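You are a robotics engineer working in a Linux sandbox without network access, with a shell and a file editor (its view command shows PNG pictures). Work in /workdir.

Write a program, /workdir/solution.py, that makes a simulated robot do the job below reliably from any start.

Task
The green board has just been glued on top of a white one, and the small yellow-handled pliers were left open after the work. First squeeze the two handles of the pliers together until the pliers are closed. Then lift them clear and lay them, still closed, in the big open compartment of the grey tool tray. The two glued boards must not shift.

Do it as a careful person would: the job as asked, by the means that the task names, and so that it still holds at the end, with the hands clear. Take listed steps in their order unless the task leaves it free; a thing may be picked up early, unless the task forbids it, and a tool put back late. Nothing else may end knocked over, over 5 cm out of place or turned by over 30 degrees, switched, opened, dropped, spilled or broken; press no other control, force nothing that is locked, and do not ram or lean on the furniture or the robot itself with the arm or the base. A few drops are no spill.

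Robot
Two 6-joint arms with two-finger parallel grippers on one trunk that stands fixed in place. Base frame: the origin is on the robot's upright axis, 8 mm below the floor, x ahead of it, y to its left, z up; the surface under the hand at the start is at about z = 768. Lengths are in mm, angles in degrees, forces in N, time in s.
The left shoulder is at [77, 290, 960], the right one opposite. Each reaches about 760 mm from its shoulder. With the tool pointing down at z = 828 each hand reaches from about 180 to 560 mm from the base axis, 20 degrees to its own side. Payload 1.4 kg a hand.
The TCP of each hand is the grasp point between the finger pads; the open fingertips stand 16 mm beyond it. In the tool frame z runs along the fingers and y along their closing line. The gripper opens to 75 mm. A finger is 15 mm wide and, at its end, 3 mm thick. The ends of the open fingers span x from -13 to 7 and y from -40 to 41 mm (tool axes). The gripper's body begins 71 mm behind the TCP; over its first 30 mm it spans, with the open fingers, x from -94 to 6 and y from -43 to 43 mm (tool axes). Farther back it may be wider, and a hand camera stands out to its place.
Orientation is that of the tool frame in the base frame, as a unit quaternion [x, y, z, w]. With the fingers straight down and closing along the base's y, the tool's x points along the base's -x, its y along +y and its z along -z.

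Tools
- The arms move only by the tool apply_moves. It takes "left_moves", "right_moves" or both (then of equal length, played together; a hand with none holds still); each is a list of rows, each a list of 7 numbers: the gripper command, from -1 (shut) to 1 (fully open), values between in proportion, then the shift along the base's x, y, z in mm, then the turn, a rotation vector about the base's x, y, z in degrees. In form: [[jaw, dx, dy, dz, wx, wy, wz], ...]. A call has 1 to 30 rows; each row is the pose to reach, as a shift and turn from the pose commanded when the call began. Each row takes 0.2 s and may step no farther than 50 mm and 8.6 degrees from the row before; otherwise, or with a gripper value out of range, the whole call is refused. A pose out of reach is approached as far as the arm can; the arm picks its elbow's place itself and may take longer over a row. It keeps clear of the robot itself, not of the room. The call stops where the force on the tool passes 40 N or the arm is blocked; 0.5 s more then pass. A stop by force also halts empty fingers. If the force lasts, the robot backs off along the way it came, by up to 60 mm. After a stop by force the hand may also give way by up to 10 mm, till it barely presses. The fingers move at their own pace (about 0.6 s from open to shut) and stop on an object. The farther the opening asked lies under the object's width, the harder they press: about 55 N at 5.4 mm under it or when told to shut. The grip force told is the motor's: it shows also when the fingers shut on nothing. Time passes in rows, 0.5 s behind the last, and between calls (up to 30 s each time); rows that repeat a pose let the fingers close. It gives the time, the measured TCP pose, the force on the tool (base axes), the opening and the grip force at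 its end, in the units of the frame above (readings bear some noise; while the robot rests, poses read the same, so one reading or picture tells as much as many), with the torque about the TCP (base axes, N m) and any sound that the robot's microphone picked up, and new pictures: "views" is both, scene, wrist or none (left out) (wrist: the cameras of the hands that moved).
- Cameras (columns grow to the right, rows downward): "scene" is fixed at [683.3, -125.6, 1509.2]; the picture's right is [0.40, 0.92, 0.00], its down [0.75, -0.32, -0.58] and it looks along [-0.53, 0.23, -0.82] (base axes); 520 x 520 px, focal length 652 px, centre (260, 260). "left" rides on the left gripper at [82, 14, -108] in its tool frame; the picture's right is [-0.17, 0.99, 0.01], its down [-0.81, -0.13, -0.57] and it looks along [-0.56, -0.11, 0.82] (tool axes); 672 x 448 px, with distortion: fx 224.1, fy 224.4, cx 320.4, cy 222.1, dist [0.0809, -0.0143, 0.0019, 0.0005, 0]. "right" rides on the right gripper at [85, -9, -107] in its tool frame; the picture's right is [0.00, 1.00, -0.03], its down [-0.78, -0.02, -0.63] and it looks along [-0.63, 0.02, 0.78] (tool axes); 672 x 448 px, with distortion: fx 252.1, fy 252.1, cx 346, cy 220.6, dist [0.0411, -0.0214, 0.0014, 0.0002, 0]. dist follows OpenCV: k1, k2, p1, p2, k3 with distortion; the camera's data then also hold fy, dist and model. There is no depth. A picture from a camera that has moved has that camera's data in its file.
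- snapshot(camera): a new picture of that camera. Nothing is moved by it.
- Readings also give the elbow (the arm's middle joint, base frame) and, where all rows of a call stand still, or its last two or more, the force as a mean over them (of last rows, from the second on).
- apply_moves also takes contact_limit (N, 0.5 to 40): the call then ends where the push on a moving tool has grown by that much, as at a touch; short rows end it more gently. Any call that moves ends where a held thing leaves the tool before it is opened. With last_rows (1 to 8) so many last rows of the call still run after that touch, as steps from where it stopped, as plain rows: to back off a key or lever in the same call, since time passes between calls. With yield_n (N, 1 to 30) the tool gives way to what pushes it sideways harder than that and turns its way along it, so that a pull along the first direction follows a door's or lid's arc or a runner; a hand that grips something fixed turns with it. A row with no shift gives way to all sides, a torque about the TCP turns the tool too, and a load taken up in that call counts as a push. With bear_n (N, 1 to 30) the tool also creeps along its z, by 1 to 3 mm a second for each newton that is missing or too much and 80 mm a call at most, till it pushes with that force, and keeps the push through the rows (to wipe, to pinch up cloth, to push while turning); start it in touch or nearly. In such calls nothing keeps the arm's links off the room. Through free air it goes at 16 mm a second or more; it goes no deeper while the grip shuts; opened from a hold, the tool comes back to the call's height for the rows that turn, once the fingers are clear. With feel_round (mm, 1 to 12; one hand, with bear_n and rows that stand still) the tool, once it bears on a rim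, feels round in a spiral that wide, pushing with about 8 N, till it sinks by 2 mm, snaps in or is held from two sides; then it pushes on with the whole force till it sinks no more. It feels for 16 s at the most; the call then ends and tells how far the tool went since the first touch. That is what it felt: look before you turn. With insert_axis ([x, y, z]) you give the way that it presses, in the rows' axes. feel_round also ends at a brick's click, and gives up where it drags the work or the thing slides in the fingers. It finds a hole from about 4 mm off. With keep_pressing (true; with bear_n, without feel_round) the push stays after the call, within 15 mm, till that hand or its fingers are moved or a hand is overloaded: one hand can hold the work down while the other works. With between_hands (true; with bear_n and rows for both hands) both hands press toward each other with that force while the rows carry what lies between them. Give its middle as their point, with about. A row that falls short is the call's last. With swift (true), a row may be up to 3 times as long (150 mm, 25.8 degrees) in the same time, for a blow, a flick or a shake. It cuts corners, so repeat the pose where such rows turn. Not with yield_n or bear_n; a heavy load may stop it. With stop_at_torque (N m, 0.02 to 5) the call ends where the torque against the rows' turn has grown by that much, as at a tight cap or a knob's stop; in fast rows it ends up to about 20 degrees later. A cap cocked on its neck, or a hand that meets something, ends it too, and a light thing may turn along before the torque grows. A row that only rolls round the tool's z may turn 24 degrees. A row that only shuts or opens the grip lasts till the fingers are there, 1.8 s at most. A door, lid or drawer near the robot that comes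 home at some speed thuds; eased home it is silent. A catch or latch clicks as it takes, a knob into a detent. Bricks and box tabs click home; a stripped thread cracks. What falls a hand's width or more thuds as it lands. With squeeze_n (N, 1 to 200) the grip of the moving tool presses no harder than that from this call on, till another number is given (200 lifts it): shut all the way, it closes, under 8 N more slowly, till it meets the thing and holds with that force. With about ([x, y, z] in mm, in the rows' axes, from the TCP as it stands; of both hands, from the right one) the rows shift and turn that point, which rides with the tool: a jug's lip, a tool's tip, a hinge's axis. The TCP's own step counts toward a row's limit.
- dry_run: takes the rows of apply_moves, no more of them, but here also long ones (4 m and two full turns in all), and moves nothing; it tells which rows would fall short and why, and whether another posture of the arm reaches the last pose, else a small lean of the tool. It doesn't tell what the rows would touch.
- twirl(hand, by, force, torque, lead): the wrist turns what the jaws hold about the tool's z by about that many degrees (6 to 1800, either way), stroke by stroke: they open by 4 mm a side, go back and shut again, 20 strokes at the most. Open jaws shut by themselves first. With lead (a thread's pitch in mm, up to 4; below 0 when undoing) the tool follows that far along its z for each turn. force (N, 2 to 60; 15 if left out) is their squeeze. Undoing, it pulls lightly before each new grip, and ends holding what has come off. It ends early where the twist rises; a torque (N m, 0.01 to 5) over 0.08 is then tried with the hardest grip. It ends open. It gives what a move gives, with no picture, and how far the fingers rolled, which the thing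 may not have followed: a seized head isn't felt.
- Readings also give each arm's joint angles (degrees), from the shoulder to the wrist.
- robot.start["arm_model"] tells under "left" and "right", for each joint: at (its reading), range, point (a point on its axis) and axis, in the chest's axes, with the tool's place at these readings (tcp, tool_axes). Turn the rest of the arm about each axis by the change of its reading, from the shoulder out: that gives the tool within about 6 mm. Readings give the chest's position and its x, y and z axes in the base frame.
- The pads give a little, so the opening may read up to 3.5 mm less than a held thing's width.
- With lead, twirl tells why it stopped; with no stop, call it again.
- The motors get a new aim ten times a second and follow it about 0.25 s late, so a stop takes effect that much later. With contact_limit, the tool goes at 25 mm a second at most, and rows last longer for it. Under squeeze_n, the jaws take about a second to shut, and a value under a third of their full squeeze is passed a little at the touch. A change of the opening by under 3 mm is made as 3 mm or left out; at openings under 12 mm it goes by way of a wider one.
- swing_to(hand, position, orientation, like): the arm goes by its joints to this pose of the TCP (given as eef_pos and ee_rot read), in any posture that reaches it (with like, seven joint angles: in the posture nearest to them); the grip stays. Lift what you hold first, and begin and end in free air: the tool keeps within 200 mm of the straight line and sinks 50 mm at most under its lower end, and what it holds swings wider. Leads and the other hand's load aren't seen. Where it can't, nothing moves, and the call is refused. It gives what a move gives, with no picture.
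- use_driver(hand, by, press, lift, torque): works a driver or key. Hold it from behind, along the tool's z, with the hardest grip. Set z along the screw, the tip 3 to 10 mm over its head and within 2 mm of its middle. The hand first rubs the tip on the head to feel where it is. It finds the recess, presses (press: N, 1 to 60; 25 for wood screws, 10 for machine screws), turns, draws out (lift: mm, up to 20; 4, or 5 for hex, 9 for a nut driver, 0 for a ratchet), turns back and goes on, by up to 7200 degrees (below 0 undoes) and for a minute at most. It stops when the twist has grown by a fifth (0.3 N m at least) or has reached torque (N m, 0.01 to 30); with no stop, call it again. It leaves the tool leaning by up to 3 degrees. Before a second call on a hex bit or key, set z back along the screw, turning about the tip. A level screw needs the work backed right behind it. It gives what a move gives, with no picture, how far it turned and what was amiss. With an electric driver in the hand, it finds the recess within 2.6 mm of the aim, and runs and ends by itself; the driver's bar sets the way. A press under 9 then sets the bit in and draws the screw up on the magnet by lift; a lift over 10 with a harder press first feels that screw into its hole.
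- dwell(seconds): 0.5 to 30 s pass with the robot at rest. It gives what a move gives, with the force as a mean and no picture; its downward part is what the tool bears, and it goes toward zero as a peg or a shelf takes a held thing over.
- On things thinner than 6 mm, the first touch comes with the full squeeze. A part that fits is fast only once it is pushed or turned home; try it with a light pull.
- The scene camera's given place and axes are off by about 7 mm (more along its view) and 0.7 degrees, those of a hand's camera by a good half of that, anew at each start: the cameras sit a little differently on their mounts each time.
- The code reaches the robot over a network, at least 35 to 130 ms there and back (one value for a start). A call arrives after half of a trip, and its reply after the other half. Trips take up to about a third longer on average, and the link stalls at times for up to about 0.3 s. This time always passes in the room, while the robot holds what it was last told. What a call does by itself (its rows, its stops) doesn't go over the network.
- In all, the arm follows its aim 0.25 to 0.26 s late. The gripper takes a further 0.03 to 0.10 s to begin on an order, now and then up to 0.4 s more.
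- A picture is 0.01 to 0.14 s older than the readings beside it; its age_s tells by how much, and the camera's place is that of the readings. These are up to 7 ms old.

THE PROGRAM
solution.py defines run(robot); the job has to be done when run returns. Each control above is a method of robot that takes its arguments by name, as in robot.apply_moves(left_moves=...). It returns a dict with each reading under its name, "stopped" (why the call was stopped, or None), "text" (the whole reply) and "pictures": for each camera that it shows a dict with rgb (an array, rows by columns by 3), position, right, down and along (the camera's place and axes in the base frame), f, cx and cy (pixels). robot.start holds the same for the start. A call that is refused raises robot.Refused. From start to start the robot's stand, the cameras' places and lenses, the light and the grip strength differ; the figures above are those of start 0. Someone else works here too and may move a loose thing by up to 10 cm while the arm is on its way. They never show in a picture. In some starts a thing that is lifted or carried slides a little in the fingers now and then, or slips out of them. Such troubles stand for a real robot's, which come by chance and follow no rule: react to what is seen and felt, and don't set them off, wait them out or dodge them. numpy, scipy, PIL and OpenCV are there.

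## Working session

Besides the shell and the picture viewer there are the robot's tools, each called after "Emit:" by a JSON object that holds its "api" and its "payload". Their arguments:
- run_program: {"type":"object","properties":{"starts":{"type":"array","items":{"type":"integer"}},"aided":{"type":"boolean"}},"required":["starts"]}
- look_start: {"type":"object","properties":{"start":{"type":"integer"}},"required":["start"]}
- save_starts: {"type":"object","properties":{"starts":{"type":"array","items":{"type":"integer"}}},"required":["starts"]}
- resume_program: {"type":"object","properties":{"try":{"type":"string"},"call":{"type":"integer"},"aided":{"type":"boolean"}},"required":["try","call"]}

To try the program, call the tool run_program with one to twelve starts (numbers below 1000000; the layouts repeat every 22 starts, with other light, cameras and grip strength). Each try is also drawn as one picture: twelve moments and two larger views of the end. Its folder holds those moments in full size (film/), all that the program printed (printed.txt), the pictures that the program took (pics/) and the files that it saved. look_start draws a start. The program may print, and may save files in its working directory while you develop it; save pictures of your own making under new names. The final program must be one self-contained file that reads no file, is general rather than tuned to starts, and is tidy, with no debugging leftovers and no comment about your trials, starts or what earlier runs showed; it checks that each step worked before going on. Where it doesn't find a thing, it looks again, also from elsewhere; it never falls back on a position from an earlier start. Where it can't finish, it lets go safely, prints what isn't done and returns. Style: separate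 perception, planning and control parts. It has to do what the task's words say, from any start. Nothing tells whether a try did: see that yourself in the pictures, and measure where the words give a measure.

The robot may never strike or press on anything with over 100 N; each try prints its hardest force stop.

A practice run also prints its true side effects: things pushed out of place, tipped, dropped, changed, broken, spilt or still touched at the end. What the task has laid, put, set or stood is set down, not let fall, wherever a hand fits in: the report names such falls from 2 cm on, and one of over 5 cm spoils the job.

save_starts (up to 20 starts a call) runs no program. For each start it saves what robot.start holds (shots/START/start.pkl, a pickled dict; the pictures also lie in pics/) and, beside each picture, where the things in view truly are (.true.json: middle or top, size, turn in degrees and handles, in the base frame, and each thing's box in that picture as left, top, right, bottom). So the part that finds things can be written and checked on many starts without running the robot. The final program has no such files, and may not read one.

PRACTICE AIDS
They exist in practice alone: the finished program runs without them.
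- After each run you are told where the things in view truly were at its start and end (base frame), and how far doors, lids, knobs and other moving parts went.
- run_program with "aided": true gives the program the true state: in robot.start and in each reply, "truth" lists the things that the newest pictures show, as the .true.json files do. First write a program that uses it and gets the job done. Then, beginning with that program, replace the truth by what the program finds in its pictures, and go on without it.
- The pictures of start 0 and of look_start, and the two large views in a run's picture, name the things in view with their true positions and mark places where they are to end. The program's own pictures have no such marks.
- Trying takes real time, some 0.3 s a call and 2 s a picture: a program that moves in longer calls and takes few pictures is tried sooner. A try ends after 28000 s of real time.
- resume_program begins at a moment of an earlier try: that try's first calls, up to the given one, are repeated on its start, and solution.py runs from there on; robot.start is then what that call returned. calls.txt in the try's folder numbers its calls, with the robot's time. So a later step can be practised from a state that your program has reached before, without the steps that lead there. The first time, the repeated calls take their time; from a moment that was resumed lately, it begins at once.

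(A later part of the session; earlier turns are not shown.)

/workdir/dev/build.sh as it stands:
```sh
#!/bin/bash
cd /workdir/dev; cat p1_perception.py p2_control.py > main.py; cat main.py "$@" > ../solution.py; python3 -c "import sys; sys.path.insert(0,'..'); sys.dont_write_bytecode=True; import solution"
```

```bash
cd /workdir/dev && wc p1_perception.py && cat p1_perception.py
```

```text
  575  3305 26124 p1_perception.py
"""Squeeze the small pliers shut and lay them in the big compartment of the tool tray.

The arm's readings are too rough for handles that are 7 mm thick, so the right hand
finds its own place with its camera: the fingertips tell how the camera is mounted,
the board's outline or the tray's bit holes tell where the camera is.

Lengths are in mm and angles in degrees. A pose is a 4 x 4 matrix.
"""
from contextlib import suppress
from dataclasses import dataclass, replace
from itertools import chain, product

import cv2
import numpy as np
from scipy.ndimage import map_coordinates
from scipy.optimize import least_squares
from scipy.spatial.transform import Rotation

# ======================================================================= shapes

ROUGH_TABLE_Z = 765.0           # only seeds the search; the cameras measure the height
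SCENE_TILT_DOUBT, HAND_TILT_DOUBT = 0.7, 6.0        # how far the cameras' given axes are off

# A finger, in the tool frame.
TIP_Z = 16.0                    # where it is seen to end
TIP_END = 16.85                 # where it touches
TIP_FRONT, TIP_BACK = 5.0, -6.7
TIP_THICKNESS = 2.7
PAD_REACH = 9.0                 # of the pad's back edge behind the TCP, at the handles' height
TIP_INSET = 0.25                # of the visible inner face behind the pad
FINGER_FLARE = 0.18             # growth of the thickness per mm of height
FINGER_RAKE = 0.8               # retreat of the back edge per mm of height

# The glued boards. Frame: middle of the green top face.
BOARD_HALF = np.array([60.0, 50.0])
BOARD_THICKNESS = 12.0
BOARD_BEVEL = 1.5
STACK_HEIGHT = 2 * BOARD_THICKNESS

# The pliers at size 1. Frame: the pivot, x toward the handles.
HANDLE_FROM, HANDLE_TO = 16.0, 61.0
HANDLE_MIDDLE = (HANDLE_FROM + HANDLE_TO) / 2
HANDLE_RADIUS = 4.0
NOSE_LENGTH = 35.5
PIVOT_HEIGHT = 5.0
OPEN_SPREAD, SHUT_SPREAD = 12.5, 4.5        # angle of each handle to the middle line

# The tray at size 1. Frame: its middle, at the height of the plate with the bit holes.
PLATE_HEIGHT = 19.2
RIM_Z, FLOOR_Z = 5.8, -16.4
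RIM_HALF = np.array([87.5, 98.2])
RIM_WIDTH = 5.0
HOLE_PITCH = np.array([7.83, 6.13])
HOLES = np.array([[-71.2 + (i - j % 2 / 2) * HOLE_PITCH[0], -76.9 + j * HOLE_PITCH[1], 0.0]
                  for j in range(7) for i in range(15)])
PLATE_MIDDLE = np.array([-21.0, -64.0])
PLATE_HALF = np.array([64.0, 31.0])
BAY_MIDDLE = np.array([-20.5, 31.0])        # the big compartment
BAY_HALF = np.array([63.5, 63.5])

UP = np.array([0.0, 0.0, 1.0])


# ===================================================================== geometry

def make_pose(position, rotation=Rotation.identity()):
    pose = np.eye(4)
    pose[:3, :3], pose[:3, 3] = rotation.as_matrix(), position
    return pose


def level_pose(position, yaw):
    return make_pose(position, Rotation.from_euler("z", yaw, degrees=True))


def step_pose(step):
    """The pose for a shift and a rotation vector."""
    return make_pose(step[:3], Rotation.from_rotvec(step[3:6], degrees=True))


def step_between(start, goal):
    """The shift and the rotation vector, in base axes, that lead from start to goal."""
    turn = Rotation.from_matrix(goal[:3, :3] @ start[:3, :3].T)
    return np.r_[goal[:3, 3] - start[:3, 3], turn.as_rotvec(degrees=True)]


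def stepped(pose, step):
    """The pose shifted and turned about its own origin, in base axes."""
    turn = Rotation.from_rotvec(step[3:6], degrees=True)
    return make_pose(pose[:3, 3] + step[:3], turn * Rotation.from_matrix(pose[:3, :3]))


def raised(pose, height):
    return make_pose(UP * height) @ pose


def inverse(pose):
    return np.linalg.inv(pose)


def transform(pose, points):
    return np.asarray(points, float) @ pose[:3, :3].T + pose[:3, 3]


def yaw_of(pose):
    return np.degrees(np.arctan2(pose[1, 0], pose[0, 0]))


def tilt_of(pose):
    return np.degrees(np.arccos(min(1.0, abs(pose[2, 2]))))


def unit(vectors):
    return vectors / np.linalg.norm(vectors, axis=-1, keepdims=True)


def box_distance(points, middle, half):
    """Distance in x and y of points from a rectangle, below 0 inside it."""
    over = np.abs(np.asarray(points)[..., :2] - middle) - half
    return np.linalg.norm(np.maximum(over, 0), axis=-1) + np.minimum(over.max(axis=-1), 0)


def softened(residuals, width):
    """Residuals whose squares grow only logarithmically beyond the width."""
    return np.sign(residuals) * width * np.sqrt(np.log1p((residuals / width) ** 2))


# =================================================================== perception

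@dataclass
class Tray:
    pose: np.ndarray
    size: float

    def to_base(self, points):
        return transform(self.pose, np.asarray(points) * self.size)

    def from_base(self, points):
        return transform(inverse(self.pose), points) / self.size


@dataclass
class Pliers:
    pose: np.ndarray
    size: float
    spread: float

    @property
    def slope(self):
        """How steeply the middle line rises toward the handles."""
        return np.degrees(np.arcsin(self.pose[2, 0]))

    def width_at(self, distance):
        """The width over both handles, by the distance from the pivot at size 1."""
        return 2 * self.size * (distance * np.tan(np.radians(self.spread)) + HANDLE_RADIUS)

    def along(self, distances):
        """Points on the middle line, by their distances from the pivot at size 1."""
        return transform(self.pose, np.multiply.outer(distances, [self.size, 0, 0]))


class View:
    """A picture, balanced so that the table is white, with its camera's lens and pose."""

    def __init__(self, picture, tilt_doubt):
        self.tilt_doubt = tilt_doubt
        rgb = np.asarray(picture["rgb"], np.float32)
        brightness = rgb.mean(axis=2)
        self.rgb = rgb / np.median(rgb[brightness >= np.percentile(brightness, 70)], axis=0)
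        self.grey = self.rgb.mean(axis=2)
        axes = np.column_stack([picture["right"], picture["down"], picture["along"]])
        self.pose = make_pose(picture["position"], Rotation.from_matrix(axes))
        self.focal = np.array([picture["f"], picture.get("fy", picture["f"])])
        self.centre = np.array([picture["cx"], picture["cy"]]) - 0.5
        self.dist = np.asarray(picture.get("dist", np.zeros(5)), float)

    def _distorted(self, flat):
        k1, k2, p1, p2, k3 = self.dist
        x, y = flat[..., 0], flat[..., 1]
        r2 = np.minimum(x * x + y * y, 3.0)         # the polynomial folds back farther out
        gain = 1 + r2 * (k1 + r2 * (k2 + r2 * k3))
        return np.stack([x * gain + 2 * p1 * x * y + p2 * (r2 + 2 * x * x),
                         y * gain + 2 * p2 * x * y + p1 * (r2 + 2 * y * y)], axis=-1)

    def pixels(self, points):
        seen = transform(inverse(self.pose), points)
        flat = seen[..., :2] / np.maximum(seen[..., 2:], 1.0)
        return self._distorted(flat) * self.focal + self.centre

    def rays(self, pixels):
        flat = wanted = (np.asarray(pixels, float) - self.centre) / self.focal
        for _ in range(10):
            flat = flat + wanted - self._distorted(flat)
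        return unit(np.insert(flat, 2, 1.0, axis=-1)) @ self.pose[:3, :3].T

    def on_level(self, pixels, z):
        """Where the pixels' rays meet the height z."""
        rays, eye = self.rays(pixels), self.pose[:3, 3]
        return eye + rays * (z - eye[2]) / np.minimum(rays[..., 2:], -0.02)

    def holds(self, pixels, margin=2):
        limit = np.array(self.grey.shape[::-1]) - 1 - margin
        return np.all((pixels >= margin) & (pixels <= limit), axis=-1)

    def yellow(self, dimness=0.08):
        """How yellow each pixel is, whatever its shade, down to about this brightness."""
        red, green, blue = cv2.split(self.rgb)
        return ((np.minimum(red, green) - blue - 2 * np.maximum(green - red, 0))
                / (np.maximum(red, green) + dimness))

    def green(self):
        red, green, blue = cv2.split(cv2.GaussianBlur(self.rgb, (0, 0), 1.0))
        return (green - blue - 2 * np.maximum(red - green, 0)) / (green + 0.1)

    def blue(self):
        red, _, blue = cv2.split(cv2.GaussianBlur(self.rgb, (0, 0), 1.0))
        return (blue - red) / (blue + 0.1)


def sample(image, pixels, order=1):
    return map_coordinates(image, [pixels[..., 1], pixels[..., 0]], order=order, mode="nearest")


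def blobs(mask, least):
    """The pixels of each connected patch of the mask, the biggest first."""
    _, labels, stats, _ = cv2.connectedComponentsWithStats(mask.astype(np.uint8))
    areas = stats[1:, cv2.CC_STAT_AREA]
    return [np.argwhere(labels == k + 1)[:, ::-1] for k in np.argsort(-areas) if areas[k] >= least]


def in_work_area(points):
    return box_distance(points, [400, -50], [280, 450]) < 0


def fit_outline(view, image, guess, outline, doubt, reaches, colour=None):
    """Fit a dark thing's outline to the picture; give its pose and the edge points that agree.

    outline(pose) gives points of the outline with the directions along it and outward.
    doubt is how far each of the pose's six numbers may be off, reaches are the search
    widths in pixels, and colour is a map that has to be higher inside than outside.
    """
    image = cv2.GaussianBlur(image, (0, 0), 0.6)
    step = np.zeros(6)
    for reach in reaches:
        pose = guess @ step_pose(step)
        points, along, outward = outline(pose)
        at, ahead, beyond = (view.pixels(transform(pose, points + shift))
                             for shift in (0, along, outward))
        normals = unit((ahead - at)[:, ::-1] * [1, -1])
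        normals *= np.sign(np.sum((beyond - at) * normals, axis=1))[:, None]
        offsets = np.linspace(-reach, reach, 81)
        lines = at[:, None] + offsets[:, None] * normals[:, None]
        rise = np.gradient(sample(image, lines, order=3), offsets, axis=1) * view.holds(lines)
        if colour is not None:
            aside = 3 * normals[:, None]
            rise *= sample(colour, lines - aside) - sample(colour, lines + aside) > 0.08
        edges = at + offsets[rise.argmax(axis=1), None] * normals
        found = rise.max(axis=1) > 0.04

        def misses(trial):
            where = view.pixels(transform(guess @ step_pose(trial), points))
            return np.sum((where - edges) * normals, axis=1) * found

        width = reach / 4
        step = least_squares(lambda trial: np.r_[softened(misses(trial), width) / width,
                                                 trial / doubt], step).x
    return guess @ step_pose(step), found & (np.abs(misses(step)) < 0.6)


def finger_outline(opening):
    """The outline of both fingers' ends as the hand's camera sees it, in the tool frame."""
    inner = opening / 2 + TIP_INSET
    outer = inner + TIP_THICKNESS
    finger = (
        [([TIP_FRONT, outer + FINGER_FLARE * h, TIP_Z - h], [0, FINGER_FLARE, -1], [0, 1, 0])
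         for h in np.linspace(4, 24, 14)]
        + [([TIP_FRONT, inner + TIP_THICKNESS * part, TIP_Z], [0, 1, 0], [1, 0, 0])
           for part in np.linspace(0.4, 0.65, 4)]
        + [([x, inner, TIP_Z], [1, 0, 0], [0, -1, 0])
           for x in np.linspace(TIP_FRONT - 3, TIP_BACK + 3, 6)]
        + [([TIP_BACK - FINGER_RAKE * h, inner, TIP_Z - h], [FINGER_RAKE, 0, 1], [0, -1, 0])
           for h in np.linspace(4, 20, 14)])
    both = np.concatenate([np.array(finger), np.array(finger) * [1, -1, 1]])
    return both[:, 0], both[:, 1], both[:, 2]


def find_fingers(view, tool, opening):
    """The tool's pose by the fingers in the picture, and the share of their outline that agrees."""
    points, along, outward = finger_outline(opening)
    shade = cv2.GaussianBlur(np.log(view.grey + 0.05), (0, 0), 1.0)
    shifts = np.array(list(product(np.arange(-10, 10.1), np.arange(-10, 10.1, 2),
                                   np.arange(-15, 15.1, 3)))) @ view.pose[:3, :3].T
    outside, inside = (sample(shade, view.pixels(transform(tool, points + side * outward)
                                                 + shifts[:, None])) for side in (1.3, -1.3))
    guess = make_pose(shifts[np.minimum(outside - inside, 0.7).mean(axis=1).argmax()]) @ tool
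    pose, agree = fit_outline(view, view.grey, guess, lambda _: (points, along, outward),
                              np.array([10, 10, 10, 0.4, 0.4, 0.4]), (3, 2, 1.5, 1.5))
    return pose, agree.mean()


def fit_board(view, guess):
    """The green board's pose by its outline, or None if the outline isn't near the guess."""
    def outline(pose):
        eye = transform(inverse(pose), view.pose[:3, 3])
        rows = []
        for axis, side in product((0, 1), (-1, 1)):
            outward, along = side * np.eye(3)[axis], np.eye(3)[1 - axis]
            flank_shows = side * eye[axis] > BOARD_HALF[axis]
            depth = BOARD_THICKNESS - BOARD_BEVEL if flank_shows else BOARD_BEVEL
            core = outward * (BOARD_HALF[axis] - BOARD_BEVEL) - UP * depth
            grazed = unit(np.cross(core - eye, along))
            middle = core + grazed * np.sign(grazed @ outward) * BOARD_BEVEL
            rows += [(middle + along * part * (BOARD_HALF[1 - axis] - 5), along, outward)
                     for part in np.linspace(-1, 1, 40)]
        return np.array(rows).transpose(1, 0, 2)

    doubt = np.array([30, 30, 30, view.tilt_doubt, view.tilt_doubt, 15])
    pose, agree = fit_outline(view, view.rgb[..., 2], guess, outline, doubt,
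                              (16, 8, 4, 2, 1.5), view.green())
    sides = agree.reshape(4, -1).mean(axis=1)
    return pose if sides.mean() > 0.45 and np.sort(sides)[1] > 0.25 else None


def find_board(view, table_z):
    """The green board's pose, wherever it is in the picture, or None."""
    top = table_z + STACK_HEIGHT
    for patch in blobs((view.green() > 0.15) | (view.yellow() > 0.3), 800):
        spots = view.on_level(patch, top - 3)
        middle, sides, yaw = cv2.minAreaRect(spots[:, :2].astype(np.float32))
        misfit = np.sort(sides)[::-1] / (2 * BOARD_HALF) - 1
        if in_work_area(middle) and np.abs(misfit).max() < 0.3:
            for turn in (0, 90) if sides[0] > sides[1] else (90, 0):
                pose = fit_board(view, level_pose([*middle, top], yaw + turn))
                if pose is not None and tilt_of(pose) < 12:
                    return pose
    return None


def hole_map(view, pose, half, cell):
    """A map of a plane, round the pose's origin, that is high at small dark spots."""
    x, y = np.meshgrid(*(np.arange(-h, h + cell / 2, cell) for h in half))
    points = transform(pose, np.stack([x, y, np.zeros_like(x)], axis=-1))
    pixels = view.pixels(points)
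    plane = sample(view.grey, pixels)
    around = cv2.morphologyEx(plane, cv2.MORPH_CLOSE, np.ones((int(7 / cell) | 1,) * 2))
    dark = (around - plane) / (around + 0.15) * view.holds(pixels)
    return cv2.GaussianBlur(dark.astype(np.float32), (0, 0), 0.9 / cell), points


def match_holes(view, middle):
    """The level pose and the size with which the bit holes fit best near a point."""
    cell, half = 1.25, 55
    dark, points = hole_map(view, make_pose(middle), (100, 100), cell)
    dark -= cv2.GaussianBlur(dark, (0, 0), 3 / cell)
    pattern = HOLES - HOLES.mean(axis=0)
    best = (-np.inf,)
    for yaw, size in product(np.arange(0, 180, 2.0), np.arange(0.88, 1.13, 0.03)):
        spots = transform(level_pose([0, 0, 0], yaw), pattern * size)[:, :2] / cell
        stencil = np.zeros((2 * half + 1,) * 2, np.float32)
        stencil[tuple(np.rint(spots + half).astype(int).T[::-1])] = 1
        _, score, _, (column, row) = cv2.minMaxLoc(cv2.matchTemplate(dark, stencil, cv2.TM_CCORR))
        if score > best[0]:
            best = (score, level_pose(points[row + half, column + half], yaw), size)
    _, pose, size = best
    return Tray(pose @ make_pose(-HOLES.mean(axis=0) * size), size)


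def spot_holes(view, tray):
    """The pixels of the dark spots next to where the holes should be, and which are real."""
    offsets = np.array(list(product(np.arange(-3, 3.1, 0.5), repeat=2)))
    border = np.abs(offsets).max(axis=1) > 2.7
    pixels = view.pixels(tray.to_base(HOLES[:, None] + np.insert(offsets, 2, 0, axis=1)))
    shade = sample(view.grey, pixels)
    around, deepest = np.median(shade[:, border], axis=1), shade.min(axis=1)
    weights = np.maximum((0.6 * around + 0.4 * deepest)[:, None] - shade, 1e-9)
    weights /= weights.sum(axis=1, keepdims=True)
    real = ((around - deepest > 0.15 * (around + 0.15)) & (weights[:, border].sum(axis=1) < 0.12)
            & view.holds(pixels).all(axis=1))
    return np.einsum("ij,ijk->ik", weights, pixels), real


def fit_holes(view, tray, doubt, size_doubt):
    """Refine a tray by its bit holes; give it with the number of holes that agree."""
    def varied(step):
        return Tray(tray.pose @ step_pose(step), tray.size * (1 + step[6] / 100))

    step = np.zeros(7)
    for width in (2.0, 1.0, 0.5):
        spots, real = spot_holes(view, varied(step))

        def misses(trial):
            return (view.pixels(varied(trial).to_base(HOLES)) - spots)[real]

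        step = least_squares(lambda trial: np.r_[softened(misses(trial).ravel(), width) / width,
                                                 trial / np.r_[doubt, size_doubt]], step).x
    return varied(step), np.sum(np.linalg.norm(misses(step), axis=1) < 0.7)


def rim_contrast(view, tray):
    """How much darker than their surroundings the places are where the rim should be."""
    contrasts = []
    for axis, side in product((0, 1), (-1, 1)):
        outward, along = side * np.eye(3)[axis], np.eye(3)[1 - axis]
        rim = (outward * RIM_HALF[axis] + UP * RIM_Z
               + np.outer(np.linspace(-0.85, 0.85, 30) * RIM_HALF[1 - axis], along))
        pixels = view.pixels(tray.to_base(rim[:, None] + np.outer([-6, -1, 0, 1, 6], outward)))
        shade = np.log(sample(view.grey, pixels) + 0.1)
        contrast = np.minimum(shade[:, 0] + 0.15, shade[:, -1]) - shade[:, 1:-1].mean(axis=1)
        contrasts.append(np.clip(contrast, -0.05, 0.2) * view.holds(pixels).all(axis=1))
    return np.mean(contrasts) / 0.2


def find_tray(view, table_z, size=None):
    """The tray, by its bit holes and its rim, or None.

    Without a size it is taken to stand level on the table, which tells its size.
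    With one, its distance and its tilt against the camera are measured.
    """
    plate_z = table_z + PLATE_HEIGHT * (size or 1)
    dark, points = hole_map(view, make_pose([380, 0, plate_z]), (240, 330), 1.5)
    for window in ((1, 9), (9, 1)):                 # lines are no holes
        dark = dark - cv2.morphologyEx(dark, cv2.MORPH_OPEN, np.ones(window))
    density = cv2.GaussianBlur(dark, (0, 0), 9)
    free = np.array([20, 20, 20, 5, 5, 10])
    for _ in range(3):
        row, column = np.unravel_index(density.argmax(), density.shape)
        cv2.circle(density, (int(column), int(row)), 40, 0, -1)
        tray, agreeing = fit_holes(view, match_holes(view, points[row, column]), free, 0.01)
        if agreeing < 30:
            continue

        # The holes repeat, so the pattern's ends and the rim have to tell which is which.
        middle = HOLES.mean(axis=0) + [HOLE_PITCH[0] * 3 / 14, 0, 0]
        shifts = [np.r_[HOLE_PITCH * [i + j % 2 / 2, j], 0]
                  for i, j in product(range(-8, 9), range(-3, 4))]
        choices = [replace(tray, pose=tray.pose @ level_pose((middle + shift) * tray.size, turn)
                           @ make_pose(-middle * tray.size))
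                   for shift, turn in product(shifts, (0, 180))]
        tray = max(choices, key=lambda c: 5 * spot_holes(view, c)[1].mean() + rim_contrast(view, c))

        eye = view.pose[:3, 3]
        ratio = size / tray.size if size else (
            (plate_z - eye[2]) / (tray.to_base(HOLES.mean(axis=0))[2] - eye[2]))
        tray = Tray(make_pose((tray.pose[:3, 3] - eye) * (ratio - 1)) @ tray.pose,
                    tray.size * ratio)
        tray, agreeing = fit_holes(view, tray, free, 0.01)
        if agreeing >= 35 and rim_contrast(view, tray) > 0.1 and tilt_of(tray.pose) < 12:
            return tray
    return None


def find_screwdriver(view, tray):
    """Points, in the tray's frame, along the line of a blue tool in the big compartment."""
    height = tray.to_base([0, 0, FLOOR_Z + 7])[2]
    for patch in blobs(view.blue() > 0.35, 60):
        spots = tray.from_base(view.on_level(patch, height))[:, :2]
        middle = spots.mean(axis=0)
        if box_distance(middle, BAY_MIDDLE, BAY_HALF) < 0:
            direction = np.linalg.svd(spots - middle, full_matrices=False)[2][0]
            return middle + np.outer(np.arange(-90, 91, 3), direction)
    return None


def handle_cover(pliers, sight, radius):
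    """How far each ray of a sight is covered by a handle, from 0 to 1."""
    cover = 0
    start = transform(inverse(pliers.pose), sight.eye) / pliers.size
    rays = sight.rays @ pliers.pose[:3, :3]
    for angle in np.radians([-pliers.spread, pliers.spread]):
        axis = np.array([np.cos(angle), np.sin(angle), 0])
        slant = rays @ axis
        square = np.maximum(1 - slant ** 2, 1e-3)
        aside = np.abs(np.cross(rays, axis) @ start) / np.sqrt(square)
        along = (start @ axis - slant * (rays @ start)) / square
        bulge = slant * np.sqrt(np.maximum(radius ** 2 - aside ** 2, 0) / square)
        depth = np.min([radius - aside, along - bulge - HANDLE_FROM,
                        HANDLE_TO - along + np.abs(bulge)], axis=0)
        cover = cover + 0.5 + 0.5 * np.tanh(depth / sight.blur)
    return np.minimum(cover, 1)


@dataclass
class HandleSight:
    """What one picture shows of the handles: how yellow each ray round them is."""
    eye: np.ndarray
    rays: np.ndarray
    cover: np.ndarray
    blur: float

    def middle_at(self, z):
        ray = self.cover @ self.rays
        return self.eye + ray * (z - self.eye[2]) / ray[2]


def sight_handles(view, z):
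    """The yellow handles, lying at about the height z, or None."""
    vivid = cv2.blur(view.yellow(dimness=0.6), (5, 5))
    pixels = np.argwhere(vivid > 0.08)[:, ::-1]
    spots = view.on_level(pixels, z)
    strengths = vivid[pixels[:, 1], pixels[:, 0]] * in_work_area(spots)
    if not strengths.any():
        return None
    eye, best = view.pose[:3, 3], strengths.argmax()
    pixel_size = np.linalg.norm(spots[best] - eye) / view.focal[0]

    yellow = view.yellow()
    smooth = cv2.blur(yellow, (3, 3))
    ring = [transform(level_pose(spots[best], yaw), [60, 0, 0]) for yaw in range(0, 360, 20)]
    region = np.zeros(yellow.shape, np.uint8)
    region = cv2.fillPoly(region, [np.rint(view.pixels(ring)).astype(np.int32)], 1) > 0
    full, ground = smooth[pixels[best, 1], pixels[best, 0]], np.percentile(smooth[region], 75)
    patches = blobs(region & (smooth > 0.45 * full + 0.55 * ground), 20)
    if full - ground < 0.12 or not patches:
        return None
    core = np.zeros(yellow.shape, np.uint8)
    for patch in patches:
        if vivid[patch[:, 1], patch[:, 0]].max() > 0.6 * strengths[best]:
            core[patch[:, 1], patch[:, 0]] = 1
    near, wide = (cv2.dilate(core, np.ones((k, k))) > 0 for k in (7, 15))
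    peak = np.maximum(cv2.dilate(smooth, np.ones((7, 7))) - ground, 0.6 * (full - ground))
    cover = np.clip(((yellow - ground) / peak - 0.3) / 0.5, 0, 1)
    return HandleSight(eye, view.rays(np.argwhere(wide)[:, ::-1]), (cover * near)[wide], pixel_size)


def between_fingers(sight, tool, opening):
    """The sight without the rays that the fingers block."""
    eye, rays = transform(inverse(tool), sight.eye), sight.rays @ tool[:3, :3]
    at_front = eye + rays * (TIP_FRONT + 1 - eye[0]) / np.minimum(rays[:, :1], -1e-3)
    at_tips = eye + rays * (TIP_Z - eye[2]) / rays[:, 2:]
    aside = np.maximum(np.abs(at_front[:, 1]), np.abs(at_tips[:, 1]))
    clear = (at_front[:, 2] > TIP_Z) | (aside < opening / 2 - 0.5)
    return replace(sight, rays=sight.rays[clear], cover=sight.cover[clear])


def fit_pliers(sights, like, free=()):
    """The pliers that fit the sights best, or None if nothing fits.

    Place and heading are always measured. Of "spread", "size", "height" and "slope", those
    named in free are measured too, and the others are taken over from the pliers like.
    """
    kept = np.array([like.spread, 100 * like.size, like.along(HANDLE_MIDDLE)[2], like.slope])
    loose = np.isin(["spread", "size", "height", "slope"], free)

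    def varied(values):
        x, y, yaw = values[:3]
        spread, percent, z, slope = np.where(loose, values[4:], kept)
        turn = Rotation.from_euler("ZY", [yaw, -slope], degrees=True)
        pose = make_pose([x, y, z], turn) @ make_pose([-HANDLE_MIDDLE * percent / 100, 0, 0])
        return Pliers(pose, percent / 100, abs(spread))

    def misses(values):
        pliers, radius = varied(values), values[3]          # blur makes handles look thicker
        return np.concatenate([handle_cover(pliers, s, radius) - s.cover for s in sights]
                              + [(values[4:] - kept) / 50, [2 * (radius - HANDLE_RADIUS)]])

    if min(np.sum(s.cover) for s in sights) < 30:
        return None
    x, y, _ = sights[0].middle_at(kept[2])
    starts = sorted((np.r_[x, y, yaw, HANDLE_RADIUS, spread, kept[1:]] for yaw in range(0, 360, 15)
                     for spread in ((SHUT_SPREAD, OPEN_SPREAD) if loose[0] else kept[:1])),
                    key=lambda values: np.sum(misses(values) ** 2))
    starts = [start + turn * np.eye(8)[2] for start in starts[:2] for turn in (0, 180)]
    best = min((least_squares(misses, start, ftol=1e-4, max_nfev=30) for start in starts),
               key=lambda fit: fit.cost)
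    pliers = varied(best.x)
    pliers.dbg = best.x[3], 2 * best.cost / sum(np.sum(s.cover ** 2) for s in sights)
    fits = 2 * best.cost < 0.2 * sum(np.sum(s.cover ** 2) for s in sights)
    return pliers if fits and 0.75 < pliers.size < 1.3 else None


def crossing_height(first, second):
    """The height at which two sights of the handles come closest to each other."""
    gap = first.middle_at(0) - second.middle_at(0)
    change = first.middle_at(1) - second.middle_at(1) - gap
    return -(gap @ change) / (change @ change)
```

```bash
cd /workdir/dev && sed -n 250,365p p2_control.py; cat summ.py; ls ../runs
```

```text
    return best


def underside(held, tool):
    """The height of the lowest point of the held pliers or of the fingers."""
    pliers = replace(held, pose=tool @ held.pose)
    heights = pliers.along([-NOSE_LENGTH, 0, HANDLE_TO])[:, 2]
    return min(np.min(heights - held.size * np.array([2, PIVOT_HEIGHT, HANDLE_RADIUS])),
               lowest_tip(tool, held.width_at(HANDLE_MIDDLE)) - 1)


# ====================================================================== control

FULL_OPENING = 75.0
SQUEEZE_FORCE = 50.0
TOUCH_LAG = 11.0                # the hand trails its aim by less than this in free air
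ATTEMPTS = 10


class Setback(Exception):
    """A step didn't work; the job can go on with a fresh look."""


class Failure(Exception):
    """The job can't go on."""


class Arm:
    """One arm: the pose that it is told, the pose that it reads, and how wrong that reading is."""

    def __init__(self, robot, side):
        self.robot, self.side, self.reply = robot, side, robot.start
        chest = make_pose(robot.start["chest position"],
                          Rotation.from_matrix(np.transpose(robot.start["chest axes"])))
        self.reach = Reach(robot.start["arm_model"][side], chest)
        self.aim = self.reading
        self.error = np.eye(4)
        self.asked_opening = FULL_OPENING

    @property
    def reading(self):
        return make_pose(self.reply[f"{self.side}_eef_pos"],
                         Rotation.from_quat(self.reply[f"{self.side}_ee_rot"]))

    @property
    def pose(self):
        return self.reading @ self.error

    @property
    def opening(self):
        return self.reply[f"{self.side}_opening"]

    @property
    def lag(self):
        """How far the hand stays above the height that it is told."""
        return self.reading[2, 3] - self.aim[2, 3]

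    def turn_to(self, pose):
        """The turn about the upright that leads to a pose the way the wrist allows."""
        return self.reach.heading(pose) - self.reach.heading(self.pose)

    def _play(self, aims, **options):
        jaw = 2 * self.asked_opening / FULL_OPENING - 1
        for first in range(0, len(aims), 20):
            batch = aims[first:first + 20]
            rows = [[float(jaw), *step_between(self.aim, aim).tolist()] for aim in batch]
            self.reply = self.robot.apply_moves(**{f"{self.side}_moves": rows}, **options)
            if self.reply["stopped"]:
                self.aim = self.reading
                raise Setback(f"the {self.side} arm stopped: {self.reply['stopped']}")
            self.aim = batch[-1]

    def _glide(self, aims, pace):
        """Lead the aim through poses, by at most pace mm and 7 degrees a row."""
        rows = [self.aim]
        for aim in aims:
            start = rows[-1]
            step = step_between(start, aim)
            count = int(max(np.linalg.norm(step[:3]) / pace, np.linalg.norm(step[3:]) / 7)) + 1
            rows += [stepped(start, step * k / count) for k in range(1, count + 1)]
        self._play(rows[1:])

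    def travel(self, goal, pace=25.0):
        """Go straight to a pose, turning the way the wrist allows and leaning where reach needs it."""
        start = self.pose
        swing = self.turn_to(goal)
        rest = step_between(start, stepped(goal, [0, 0, 0, 0, 0, -swing]))
        count = int(max(np.linalg.norm(rest[:3]) / 60, abs(swing) / 27)) + 1
        aims = []
        for part in np.arange(1, count + 1) / count:
            pose = stepped(stepped(start, rest * part), [0, 0, 0, 0, 0, swing * part])
            pose = self.reach.leaned(pose, self.error, 45)
            if pose is None:
                raise Setback("a place is out of the arm's reach")
            aims.append(pose @ inverse(self.error))
        self._glide(aims, pace)

    def shift(self, step, pace=8.0):
        """Add a shift and a turn to the aim, so that the arm's present lag is allowed for."""
        self._glide([stepped(self.aim, step)], pace)

    def creep(self, shift, least_step):
        """Make a shift in ever smaller steps; tell whether the hand got there unhindered."""
        direction, goal = unit(shift), self.reading[:3, 3] + shift
        while (rest := (goal - self.reading[:3, 3]) @ direction) > least_step:
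            if (self.aim - self.reading)[:3, 3] @ direction > TOUCH_LAG:
                return False
            self.shift(np.r_[direction * np.clip((rest - 1) / 2, least_step, 3), 0, 0, 0], pace=2)
        return True

    def ease(self):
        """Take the downward pull off the joints, so that they don't slip while the jaws move."""
        self.shift([0, 0, max(self.lag - 1.5, 2.5), 0, 0, 0])

    def take_picture(self):
        """A picture from this hand, with fresh readings."""
import sys,pickle,glob,numpy as np,re
for run in sorted(glob.glob(f'/workdir/runs/{sys.argv[1]}')):
    out=open(run+'/out.txt').read().split('\n'); cl=[]; tips=None
    for l in out:
        m=re.search(r'tips above table (\S+)',l)
        if m: tips=m.group(1)
        if 'approach ok' in l: cl.append(tips)
    print(run.split('/')[-1],'grip tips',cl,'creep',[l.split(' lag')[0][-5:].strip()[0] for l in out if ' creep ' in l],[l[:90] for l in out if ('RAISED' in l and 'approach' not in l) or 'Error' in l],out[-2].split(']')[0])
003_start0
004_start0
005_start3
006_start10
006_start2
006_start4
007_start0
008_start0
009_start0
010_start1
010_start2
010_start3
010_start4
010_start5
010_start6
010_start7
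010_start8
011_start1
011_start17
011_start2
011_start3
011_start4
011_start5
011_start7
011_start8
012_start0
012_start39
012_start5
013_start10
013_start11
013_start12
013_start13
013_start14
013_start15
013_start16
013_start18
013_start39
013_start9
```

```bash
cd /workdir/dev && ./build.sh p3_debug.py && echo ok
```

```text
ok
```

Emit:
{"api": "run_program", "payload": {"starts": [19,20,21,22], "aided": true}}

```text
start 19: the program ran to its end; ended at 82 s after 52 calls; force stops 0; side effects: none; picture: runs/014_start19/film.png
truly, at the start (base frame, mm): small pliers middle [436.0, -101.0, 789.0], turned -176.0 degrees; pliers handle middle [429.0, -90.0, 789.0], turned to -0.0 degrees (shut -16.0, open 3.0); grey tool tray top [348.0, 124.0, 763.0], turned -176.0 degrees; green printed cover middle [436.0, -101.0, 778.0], turned -176.0 degrees; white printed plaque middle [436.0, -101.0, 766.0], turned -176.0 degrees; grey tool tray middle [372.0, 94.0, 773.0], turned -176.0 degrees; blue screwdriver middle [404.0, 126.0, 771.0], turned -176.0 degrees; crochet hook middle [473.0, 218.0, 763.0], turned -176.0 degrees; white yarn skein middle [556.0, 75.0, 799.0], turned -7.0 degrees; white yarn length middle [554.0, 252.0, 767.0]; tweezer leg middle [619.0, 141.0, 764.0], turned to -0.0 degrees (shut 0.0, open 6.0); hex driver middle [635.0, 226.0, 766.0], turned -176.0 degrees; white printed bracket middle [706.0, -242.0, 783.0], turned -176.0 degrees
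truly, at the end (base frame, mm): small pliers middle [348.0, 116.0, 768.0], turned -101.0 degrees; pliers handle middle [339.0, 118.0, 769.0], turned to -16.0 degrees (shut -16.0, open 3.0); grey tool tray top [348.0, 124.0, 763.0], turned -176.0 degrees; green printed cover middle [436.0, -101.0, 778.0], turned -176.0 degrees; white printed plaque middle [436.0, -101.0, 766.0], turned -176.0 degrees; grey tool tray middle [372.0, 94.0, 773.0], turned -176.0 degrees; blue screwdriver middle [404.0, 126.0, 771.0], turned -176.0 degrees; crochet hook middle [473.0, 218.0, 763.0], turned -176.0 degrees; white yarn skein middle [556.0, 75.0, 799.0], turned -7.0 degrees; white yarn length middle [554.0, 252.0, 767.0]; tweezer leg middle [619.0, 141.0, 764.0], turned to -0.0 degrees (shut 0.0, open 6.0); hex driver middle [635.0, 226.0, 766.0], turned -176.0 degrees
truly, parts that move: pliers handle turns from -16 (shut) to 3 (open) degrees: -0 at the start, -16 to -0 on the way, -16 at the end; tweezer leg turns from 0 (shut) to 6 (open) degrees: -0 at the start, -0 to -0 on the way, -0 at the end
Done: the pliers lie closed in the tray's big compartment.

start 20: the program ran to its end; ended at 519 s after 425 calls; force stops 0; side effects: small pliers was let fall 4 cm into its place; picture: runs/014_start20/film.png
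truly, at the start (base frame, mm): small pliers middle [387.0, -117.0, 782.0], turned -178.0 degrees; pliers handle middle [381.0, -107.0, 782.0], turned to 0.0 degrees (shut -16.0, open 3.0); grey tool tray top [309.0, 113.0, 756.0], turned -178.0 degrees; green printed cover middle [387.0, -117.0, 772.0], turned -178.0 degrees; white printed plaque middle [387.0, -117.0, 760.0], turned -178.0 degrees; blue screwdriver middle [366.0, 111.0, 765.0], turned -178.0 degrees; grey tool tray middle [332.0, 81.0, 767.0], turned -178.0 degrees; crochet hook middle [439.0, 200.0, 756.0], turned -178.0 degrees; white yarn skein middle [515.0, 53.0, 792.0], turned -9.0 degrees; white yarn length middle [506.0, 211.0, 761.0]; hex driver middle [601.0, 201.0, 759.0], turned -178.0 degrees; white printed bracket middle [651.0, -270.0, 775.0], turned -178.0 degrees
truly, at the end (base frame, mm): small pliers middle [332.0, -42.0, 758.0], turned 122.0 degrees; pliers handle middle [339.0, -37.0, 758.0], turned to -15.5 degrees (shut -16.0, open 3.0); grey tool tray top [309.0, 113.0, 756.0], turned -178.0 degrees; green printed cover middle [387.0, -117.0, 772.0], turned -178.0 degrees; white printed plaque middle [387.0, -117.0, 760.0], turned -178.0 degrees; grey tool tray middle [332.0, 81.0, 767.0], turned -178.0 degrees; blue screwdriver middle [366.0, 111.0, 765.0], turned -178.0 degrees; white yarn skein middle [515.0, 53.0, 792.0], turned -9.0 degrees; crochet hook middle [439.0, 200.0, 756.0], turned -178.0 degrees; white yarn length middle [506.0, 211.0, 761.0]; hex driver middle [601.0, 201.0, 759.0], turned -178.0 degrees; white printed bracket middle [651.0, -270.0, 775.0], turned -178.0 degrees
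truly, parts that move: pliers handle turns from -16 (shut) to 3 (open) degrees: 0 at the start, -16 to 0 on the way, -15.5 at the end; tweezer leg turns from 0 (shut) to 6 (open) degrees: -0 at the start, -0 to -0 on the way, -0 at the end
Trying again: the right arm stopped: stopped in row 5 (right hand): the held thing left the tool; the commanded pose is now the measured one.
Trying again: the hand doesn't settle at the handles.
Trying again: the hand doesn't settle at the handles.
Trying again: the hand doesn't settle at the handles.
Not done: the pliers don't lie closed in the tray, because too many attempts went wrong.

start 21: the program ran to its end; ended at 76 s after 48 calls; force stops 0; side effects: none; picture: runs/014_start21/film.png
truly, at the start (base frame, mm): small pliers middle [349.0, -168.0, 784.0], turned 173.0 degrees; pliers handle middle [344.0, -156.0, 785.0], turned to -0.0 degrees (shut -16.0, open 3.0); grey tool tray top [314.0, 62.0, 758.0], turned 175.0 degrees; green printed cover middle [349.0, -168.0, 774.0], turned 173.0 degrees; white printed plaque middle [349.0, -168.0, 762.0], turned 173.0 degrees; grey tool tray middle [332.0, 29.0, 768.0], turned 175.0 degrees; blue screwdriver middle [360.0, 60.0, 767.0], turned 173.0 degrees; white yarn skein middle [500.0, -18.0, 795.0], turned -18.0 degrees; crochet hook middle [445.0, 139.0, 759.0], turned 173.0 degrees; white yarn length middle [524.0, 145.0, 763.0]; white printed bracket middle [588.0, -357.0, 779.0], turned 173.0 degrees; tweezer leg middle [574.0, 35.0, 760.0], turned to -0.0 degrees (shut 0.0, open 6.0); hex driver middle [606.0, 116.0, 761.0], turned 173.0 degrees
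truly, at the end (base frame, mm): small pliers middle [292.0, 62.0, 764.0], turned 180.0 degrees; pliers handle middle [292.0, 71.0, 765.0], turned to -16.0 degrees (shut -16.0, open 3.0); grey tool tray top [314.0, 62.0, 758.0], turned 175.0 degrees; green printed cover middle [349.0, -168.0, 774.0], turned 173.0 degrees; white printed plaque middle [349.0, -168.0, 762.0], turned 173.0 degrees; blue screwdriver middle [360.0, 60.0, 767.0], turned 173.0 degrees; grey tool tray middle [332.0, 29.0, 768.0], turned 175.0 degrees; crochet hook middle [445.0, 139.0, 759.0], turned 173.0 degrees; white yarn skein middle [500.0, -18.0, 795.0], turned -18.0 degrees; white yarn length middle [524.0, 145.0, 763.0]; tweezer leg middle [574.0, 35.0, 760.0], turned to -0.0 degrees (shut 0.0, open 6.0); black tweezers middle [577.0, 41.0, 762.0], turned 173.0 degrees; hex driver middle [606.0, 116.0, 761.0], turned 173.0 degrees
truly, parts that move: pliers handle turns from -16 (shut) to 3 (open) degrees: -0 at the start, -16 to -0 on the way, -16 at the end; tweezer leg turns from 0 (shut) to 6 (open) degrees: -0 at the start, -0 to -0 on the way, -0 at the end
Done: the pliers lie closed in the tray's big compartment.

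start 22: the program ran to its end; ended at 124 s after 78 calls; force stops 0; side effects: none; picture: runs/014_start22/film.png
truly, at the start (base frame, mm): small pliers middle [409.0, -96.0, 796.0], turned -180.0 degrees; pliers handle middle [403.0, -86.0, 797.0], turned to -0.0 degrees (shut -16.0, open 3.0); grey tool tray top [343.0, 133.0, 771.0], turned -176.0 degrees; green printed cover middle [409.0, -96.0, 786.0], turned -180.0 degrees; white printed plaque middle [409.0, -96.0, 774.0], turned -180.0 degrees; grey tool tray middle [366.0, 104.0, 781.0], turned -176.0 degrees; blue screwdriver middle [392.0, 132.0, 779.0], turned -180.0 degrees; white yarn skein middle [541.0, 71.0, 807.0], turned -11.0 degrees; crochet hook middle [468.0, 220.0, 771.0], turned -180.0 degrees; white yarn length middle [548.0, 243.0, 775.0]
truly, at the end (base frame, mm): small pliers middle [342.0, 127.0, 776.0], turned -114.0 degrees; pliers handle middle [335.0, 131.0, 776.0], turned to -16.0 degrees (shut -16.0, open 3.0); grey tool tray top [344.0, 133.0, 771.0], turned -176.0 degrees; green printed cover middle [409.0, -96.0, 786.0], turned -180.0 degrees; white printed plaque middle [409.0, -96.0, 774.0], turned -180.0 degrees; grey tool tray middle [367.0, 104.0, 781.0], turned -176.0 degrees; blue screwdriver middle [392.0, 132.0, 779.0], turned -180.0 degrees; crochet hook middle [468.0, 220.0, 771.0], turned -180.0 degrees; white yarn skein middle [541.0, 71.0, 807.0], turned -11.0 degrees; white yarn length middle [548.0, 243.0, 775.0]; hex driver middle [630.0, 216.0, 774.0], turned -180.0 degrees
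truly, parts that move: pliers handle turns from -16 (shut) to 3 (open) degrees: -0 at the start, -16 to -0 on the way, -16 at the end; tweezer leg turns from 0 (shut) to 6 (open) degrees: -0 at the start, -0 to -0 on the way, -0 at the end
Trying again: the right arm stopped: stopped in row 12 (right hand): the held thing left the tool; the commanded pose is now the measured one.
Done: the pliers lie closed in the tray's big compartment.
```

```bash
cd /workdir/dev && cut -c1-220 ../runs/014_start20/out.txt | head -90
```

```text
[0 0s] find_fingers [ 0.6 -2.3 -4.2  0.1  0.   0.4] 1.00
[2 3s] survey [ 396.5 -116.1  778.7] tray [342.1  81.7 774.9] 1.4 1.053
[4 6s] fit_pliers 1 [ 381.2 -138.5  783.7] yaw 63.7 slope 0.0 size 0.920 spread 12.9 r5.2 c0.06
[6 10s] look ['board', 'tray'] err [ 9.1 -2.9  1.   1.5  0.7  1.4] tips above table 97.3 tilt 1.8 lag 2.4 tcp [ 425.6 -146.4  869.9]
[8 14s] look ['board', 'tray'] err [ 8.7 -1.9  0.   0.9  1.1  1.4] tips above table 89.8 tilt 1.5 lag -3.2 tcp [ 353.8 -108.9  862.1]
[8 14s] fit_pliers 2 [ 385.2 -129.5  783.9] yaw 65.2 slope -1.3 size 0.965 spread 12.2 r4.6 c0.04
[8 14s] find_pliers ok
[8 14s] plan_grip (36, 48.5, 11, array([34.8, -0. , -2.8]), -180, 0)
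[11 19s] look ['board'] err [ 8.7 -1.1  0.4  0.9  1.1  1.7] tips above table 74.0 tilt 0.8 lag 5.1 tcp [400.7 -94.5 845.8]
[11 19s] fit_pliers 1 [ 385.4 -128.8  783.5] yaw 64.9 slope 0.0 size 0.952 spread 12.5 r4.5 c0.02
[13 22s] look ['board'] err [ 9.  -1.6  0.5  0.9  1.1  1.6] tips above table 49.3 tilt 0.1 lag 5.3 tcp [400.  -97.4 820.9]
[13 22s] fit_pliers 1 [ 385.1 -129.1  783.5] yaw 64.7 slope 0.0 size 0.964 spread 12.4 r4.4 c0.03
[15 24s] look ['board'] err [ 8.9 -1.2  0.4  1.   1.   1.7] tips above table 37.6 tilt 0.2 lag 6.1 tcp [400.7 -97.7 809.2]
[15 24s] fit_pliers 1 [ 385.2 -129.2  783.5] yaw 64.9 slope 0.0 size 0.968 spread 12.4 r4.3 c0.03
[22 31s] creep [ -0.   -0.  -11.6] True lag 4.9 f [1.9, 1.4, 1.4]
[24 33s] look ['board'] err [ 9.4 -1.6  0.2  0.8  1.1  1.7] tips above table 26.0 tilt 0.2 lag 1.7 tcp [401.2 -98.4 797.6]
[24 33s] fit_pliers 1 [ 385.4 -129.2  783.5] yaw 65.0 slope 0.0 size 0.966 spread 12.4 r4.2 c0.03
[24 33s] approach ok
[25 35s] squeeze ok
[27 39s] look ['board', 'tray'] err [  8.9  -1.7 -28.    1.    0.2   1.7] tips above table 39.2 tilt 0.7 lag -8.5 tcp [ 397.  -100.4  810.8]
[27 39s] fit_pliers 1 [ 381.  -132.2  800.2] yaw 63.5 slope -5.1 size 0.966 spread 4.5 r3.9 c0.04
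[27 39s] check_held opening 13.2 force 46.1 held [34.2  1.  14.1] yaw -180.0 slope -0.2 size 0.966 spread 4.5 
[27 39s] lift ok
[27 39s] plan_laying [291.5 132.  776.4] heading 92 tilt 0.3
[28 45s] REPLY stopped in row 5 (right hand): the held thing left the tool; the commanded pose is now the measured one ['stopped in row 5 (right hand): the held thing left the tool; the commanded pose is now the measured
[28 45s] carry RAISED the right arm stopped: stopped in row 5 (right hand): the held thing left the tool; the commanded pose is now the measured one
[31 49s] fit_pliers 1 None
[33 53s] look ['board', 'tray'] err [ -2.2 -15.8  -8.6   4.2  -3.5   1.6] tips above table 111.1 tilt 3.8 lag -1.0 tcp [341.6 -88.  884.9]
[35 57s] look ['board', 'tray'] err [ 7.9 -5.5  1.8  1.1  1.2 -0.3] tips above table 107.7 tilt 4.8 lag 5.6 tcp [357.3 -21.2 881.6]
[35 57s] fit_pliers 2 [335.5 -37.9 740.4] yaw -0.1 slope 4.3 size 0.954 spread 5.0 r4.1 c0.03
[36 57s] fit_pliers 1 [332.7 -33.6 759.7] yaw 0.3 slope 0.0 size 0.908 spread 5.1 r3.7 c0.03
[38 61s] look ['board', 'tray'] err [ 4.  -5.6  0.3  0.9  0.9  0.4] tips above table 94.1 tilt 0.4 lag 1.0 tcp [342.5 -57.4 865.8]
[40 64s] look ['board', 'tray'] err [ 8.  -6.1  0.4  0.4  1.3 -0.2] tips above table 99.4 tilt 0.6 lag 4.7 tcp [350.1 -12.6 871.3]
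[40 64s] fit_pliers 2 [331.3 -37.1 755.4] yaw -0.6 slope 1.2 size 0.916 spread 4.7 r4.2 c0.02
[40 64s] find_pliers ok
[40 64s] plan_grip None
[40 64s] plan_pull (40, array([ -0.1, -12. ,  -0. ]))
[43 69s] look ['board'] err [ 5.7 -5.6  1.5  0.8  1.1  0.2] tips above table 78.2 tilt 1.0 lag 8.1 tcp [367.3 -36.6 849.8]
[45 72s] look ['board'] err [ 6.1 -6.1  1.3  0.6  1.2  0.2] tips above table 52.8 tilt 0.4 lag 8.0 tcp [368.6 -36.9 824.4]
[47 74s] look ['board'] err [ 6.3 -6.2  1.3  0.7  1.2  0.1] tips above table 29.0 tilt 0.1 lag 9.1 tcp [368.8 -37.7 800.5]
[49 76s] look ['board'] err [ 6.5 -6.2  1.3  0.7  1.3  0.2] tips above table 18.6 tilt 0.2 lag 8.6 tcp [368.8 -37.7 790.2]
[56 83s] creep [ -0.   -0.  -10.4] True lag 7.5 f [-1.4, -1.0, 0.8]
[58 84s] look ['board'] err [ 7.  -6.4  0.7  0.7  1.2  0.1] tips above table 8.5 tilt 0.8 lag 2.3 tcp [366.8 -39.5 780.1]
[58 84s] approach ok
[62 88s] creep [-0. -0. -8.] False lag 12.9 f [-0.1, 0.3, 2.4]
[67 94s] creep [ -0.1 -12.   -0. ] False lag 12.7 f [3.1, 3.7, 3.4]
[67 94s] pull_free ok
[70 98s] fit_pliers 1 [330.5 -37.8 759.7] yaw -0.7 slope 0.0 size 0.918 spread 4.7 r4.1 c0.01
[72 100s] look ['board', 'tray'] err [ 5.3 -6.4  1.1  1.2  1.2  0.1] tips above table 93.4 tilt 0.2 lag -1.9 tcp [342.3 -64.7 865. ]
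[74 104s] look ['board', 'tray'] err [ 7.4 -5.8  0.7  0.5  1.3 -0.1] tips above table 98.5 tilt 0.4 lag 4.1 tcp [345.6 -14.8 870.2]
[74 104s] fit_pliers 2 [331.  -36.6 756.3] yaw -1.2 slope 1.6 size 0.914 spread 4.6 r4.2 c0.02
[74 104s] find_pliers ok
[74 104s] plan_grip None
[74 104s] plan_pull (40, array([ -0.2, -12. ,  -0. ]))
[77 109s] look ['board'] err [ 5.9 -5.8  1.6  0.7  1.3  0.2] tips above table 77.5 tilt 1.2 lag 7.6 tcp [367.8 -37.5 849.1]
[79 111s] look ['board'] err [ 6.4 -6.2  1.4  0.8  1.2  0.1] tips above table 52.9 tilt 0.1 lag 8.2 tcp [368.  -36.7 824.4]
[81 114s] look ['board'] err [ 6.3 -6.2  1.2  0.6  1.3  0.1] tips above table 27.3 tilt 0.2 lag 7.9 tcp [367.8 -37.2 798.9]
[83 116s] look ['board'] err [ 6.6 -6.1  1.   0.7  1.3  0. ] tips above table 18.9 tilt 0.9 lag 7.9 tcp [365.6 -38.4 790.5]
[91 123s] creep [ -0.   -0.  -10.7] True lag 8.1 f [-0.8, 0.5, 1.5]
[93 125s] look ['board'] err [ 6.8 -6.3  0.7  0.7  1.2  0.1] tips above table 8.9 tilt 0.9 lag 2.4 tcp [367.  -38.4 780.6]
[93 125s] approach ok
[97 129s] creep [-0. -0. -8.] False lag 11.8 f [-1.0, 0.0, 2.9]
[102 134s] creep [ -0.2 -12.   -0. ] False lag 11.8 f [3.5, 4.4, 4.9]
[102 134s] pull_free ok
[105 139s] fit_pliers 1 [329.9 -37.2 759.7] yaw -0.3 slope 0.0 size 0.914 spread 4.9 r4.2 c0.01
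[107 141s] look ['board', 'tray'] err [  3.2 -16.4  -5.2   4.1  -1.6   1.2] tips above table 87.1 tilt 4.1 lag 0.5 tcp [339.8 -74.3 861.1]
[109 145s] look ['board', 'tray'] err [ 8.1 -4.9  1.3  0.8  1.3 -0.3] tips above table 103.3 tilt 3.9 lag 5.1 tcp [348.2  -1.9 877.3]
[109 145s] fit_pliers 2 [336.6 -38.  742.5] yaw -0.7 slope 5.7 size 0.925 spread 5.0 r4.3 c0.04
[110 145s] fit_pliers 1 [331.  -33.2 759.7] yaw 0.4 slope 0.0 size 0.930 spread 5.2 r3.7 c0.03
[112 149s] look ['board', 'tray'] err [ 4.2 -6.4 -0.3  1.2  0.7  0.4] tips above table 91.3 tilt 0.9 lag -1.5 tcp [340.3 -60.2 863.3]
[114 152s] look ['board', 'tray'] err [ 7.9 -5.4 -0.2  0.1  1.2 -0.2] tips above table 100.0 tilt 1.1 lag 5.5 tcp [348.2 -11.3 872.3]
[114 152s] fit_pliers 2 [331.9 -36.9 753.1] yaw -0.3 slope 2.6 size 0.919 spread 5.3 r4.1 c0.02
[114 152s] find_pliers ok
[114 152s] plan_grip None
[114 152s] plan_pull (40, array([ -0.1, -12. ,   0. ]))
[117 157s] look ['board'] err [ 5.5 -5.4  0.9  0.5  1.3  0.3] tips above table 76.9 tilt 3.2 lag 7.2 tcp [365.3 -35.6 848.8]
[119 160s] look ['board'] err [ 5.8 -5.8  1.1  0.7  1.3  0.3] tips above table 53.2 tilt 2.8 lag 8.1 tcp [368.6 -37.7 824.9]
[121 162s] look ['board'] err [ 6.2 -6.2  1.2  0.6  1.4  0.3] tips above table 28.3 tilt 2.6 lag 8.2 tcp [370.2 -36.7 800. ]
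[123 164s] look ['board'] err [ 6.8 -7.1  1.   0.6  1.3  0.1] tips above table 14.1 tilt 2.6 lag 8.0 tcp [369.  -37.6 785.9]
[128 169s] creep [ -0.   -0.  -10.6] False lag 12.5 f [1.0, 0.6, 3.3]
[130 171s] look ['board'] err [ 7.  -6.6  0.5  0.7  1.3  0.1] tips above table 7.7 tilt 2.7 lag 2.1 tcp [369.2 -37.5 779.4]
[132 174s] look ['board'] err [ 6.2 -6.1  0.5  0.6  1.3  0.2] tips above table 37.2 tilt 1.7 lag -4.2 tcp [362.9 -42.  808.9]
[134 176s] look ['board'] err [ 6.6 -6.9  1.   0.6  1.3  0.2] tips above table 28.3 tilt 4.0 lag 9.1 tcp [374.1 -33.7 800.1]
[136 178s] look ['board'] err [ 7.2 -7.4  0.9  0.6  1.3  0.1] tips above table 13.0 tilt 2.6 lag 7.6 tcp [366.8 -39.1 784.7]
[138 181s] look ['board'] err [ 6.6 -6.7  0.6  0.6  1.4  0.1] tips above table 31.3 tilt 1.7 lag -4.3 tcp [362.1 -42.4 803. ]
[140 183s] look ['board'] err [ 7.2 -8.   1.   0.6  1.3 -0. ] tips above table 26.7 tilt 3.4 lag 7.5 tcp [371.4 -35.6 798.5]
[142 185s] look ['board'] err [ 7.8 -8.1  1.   0.6  1.4 -0. ] tips above table 16.8 tilt 3.4 lag 9.8 tcp [371.6 -35.5 788.6]
[147 190s] creep [ -0.   -0.  -13.2] False lag 12.3 f [1.5, -0.7, 4.4]
[149 192s] look ['board'] err [ 7.9 -8.   0.4  0.5  1.2  0.1] tips above table 7.6 tilt 3.3 lag 2.1 tcp [371.1 -35.6 779.4]
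[150 194s] approach RAISED the hand doesn't settle at the handles
```

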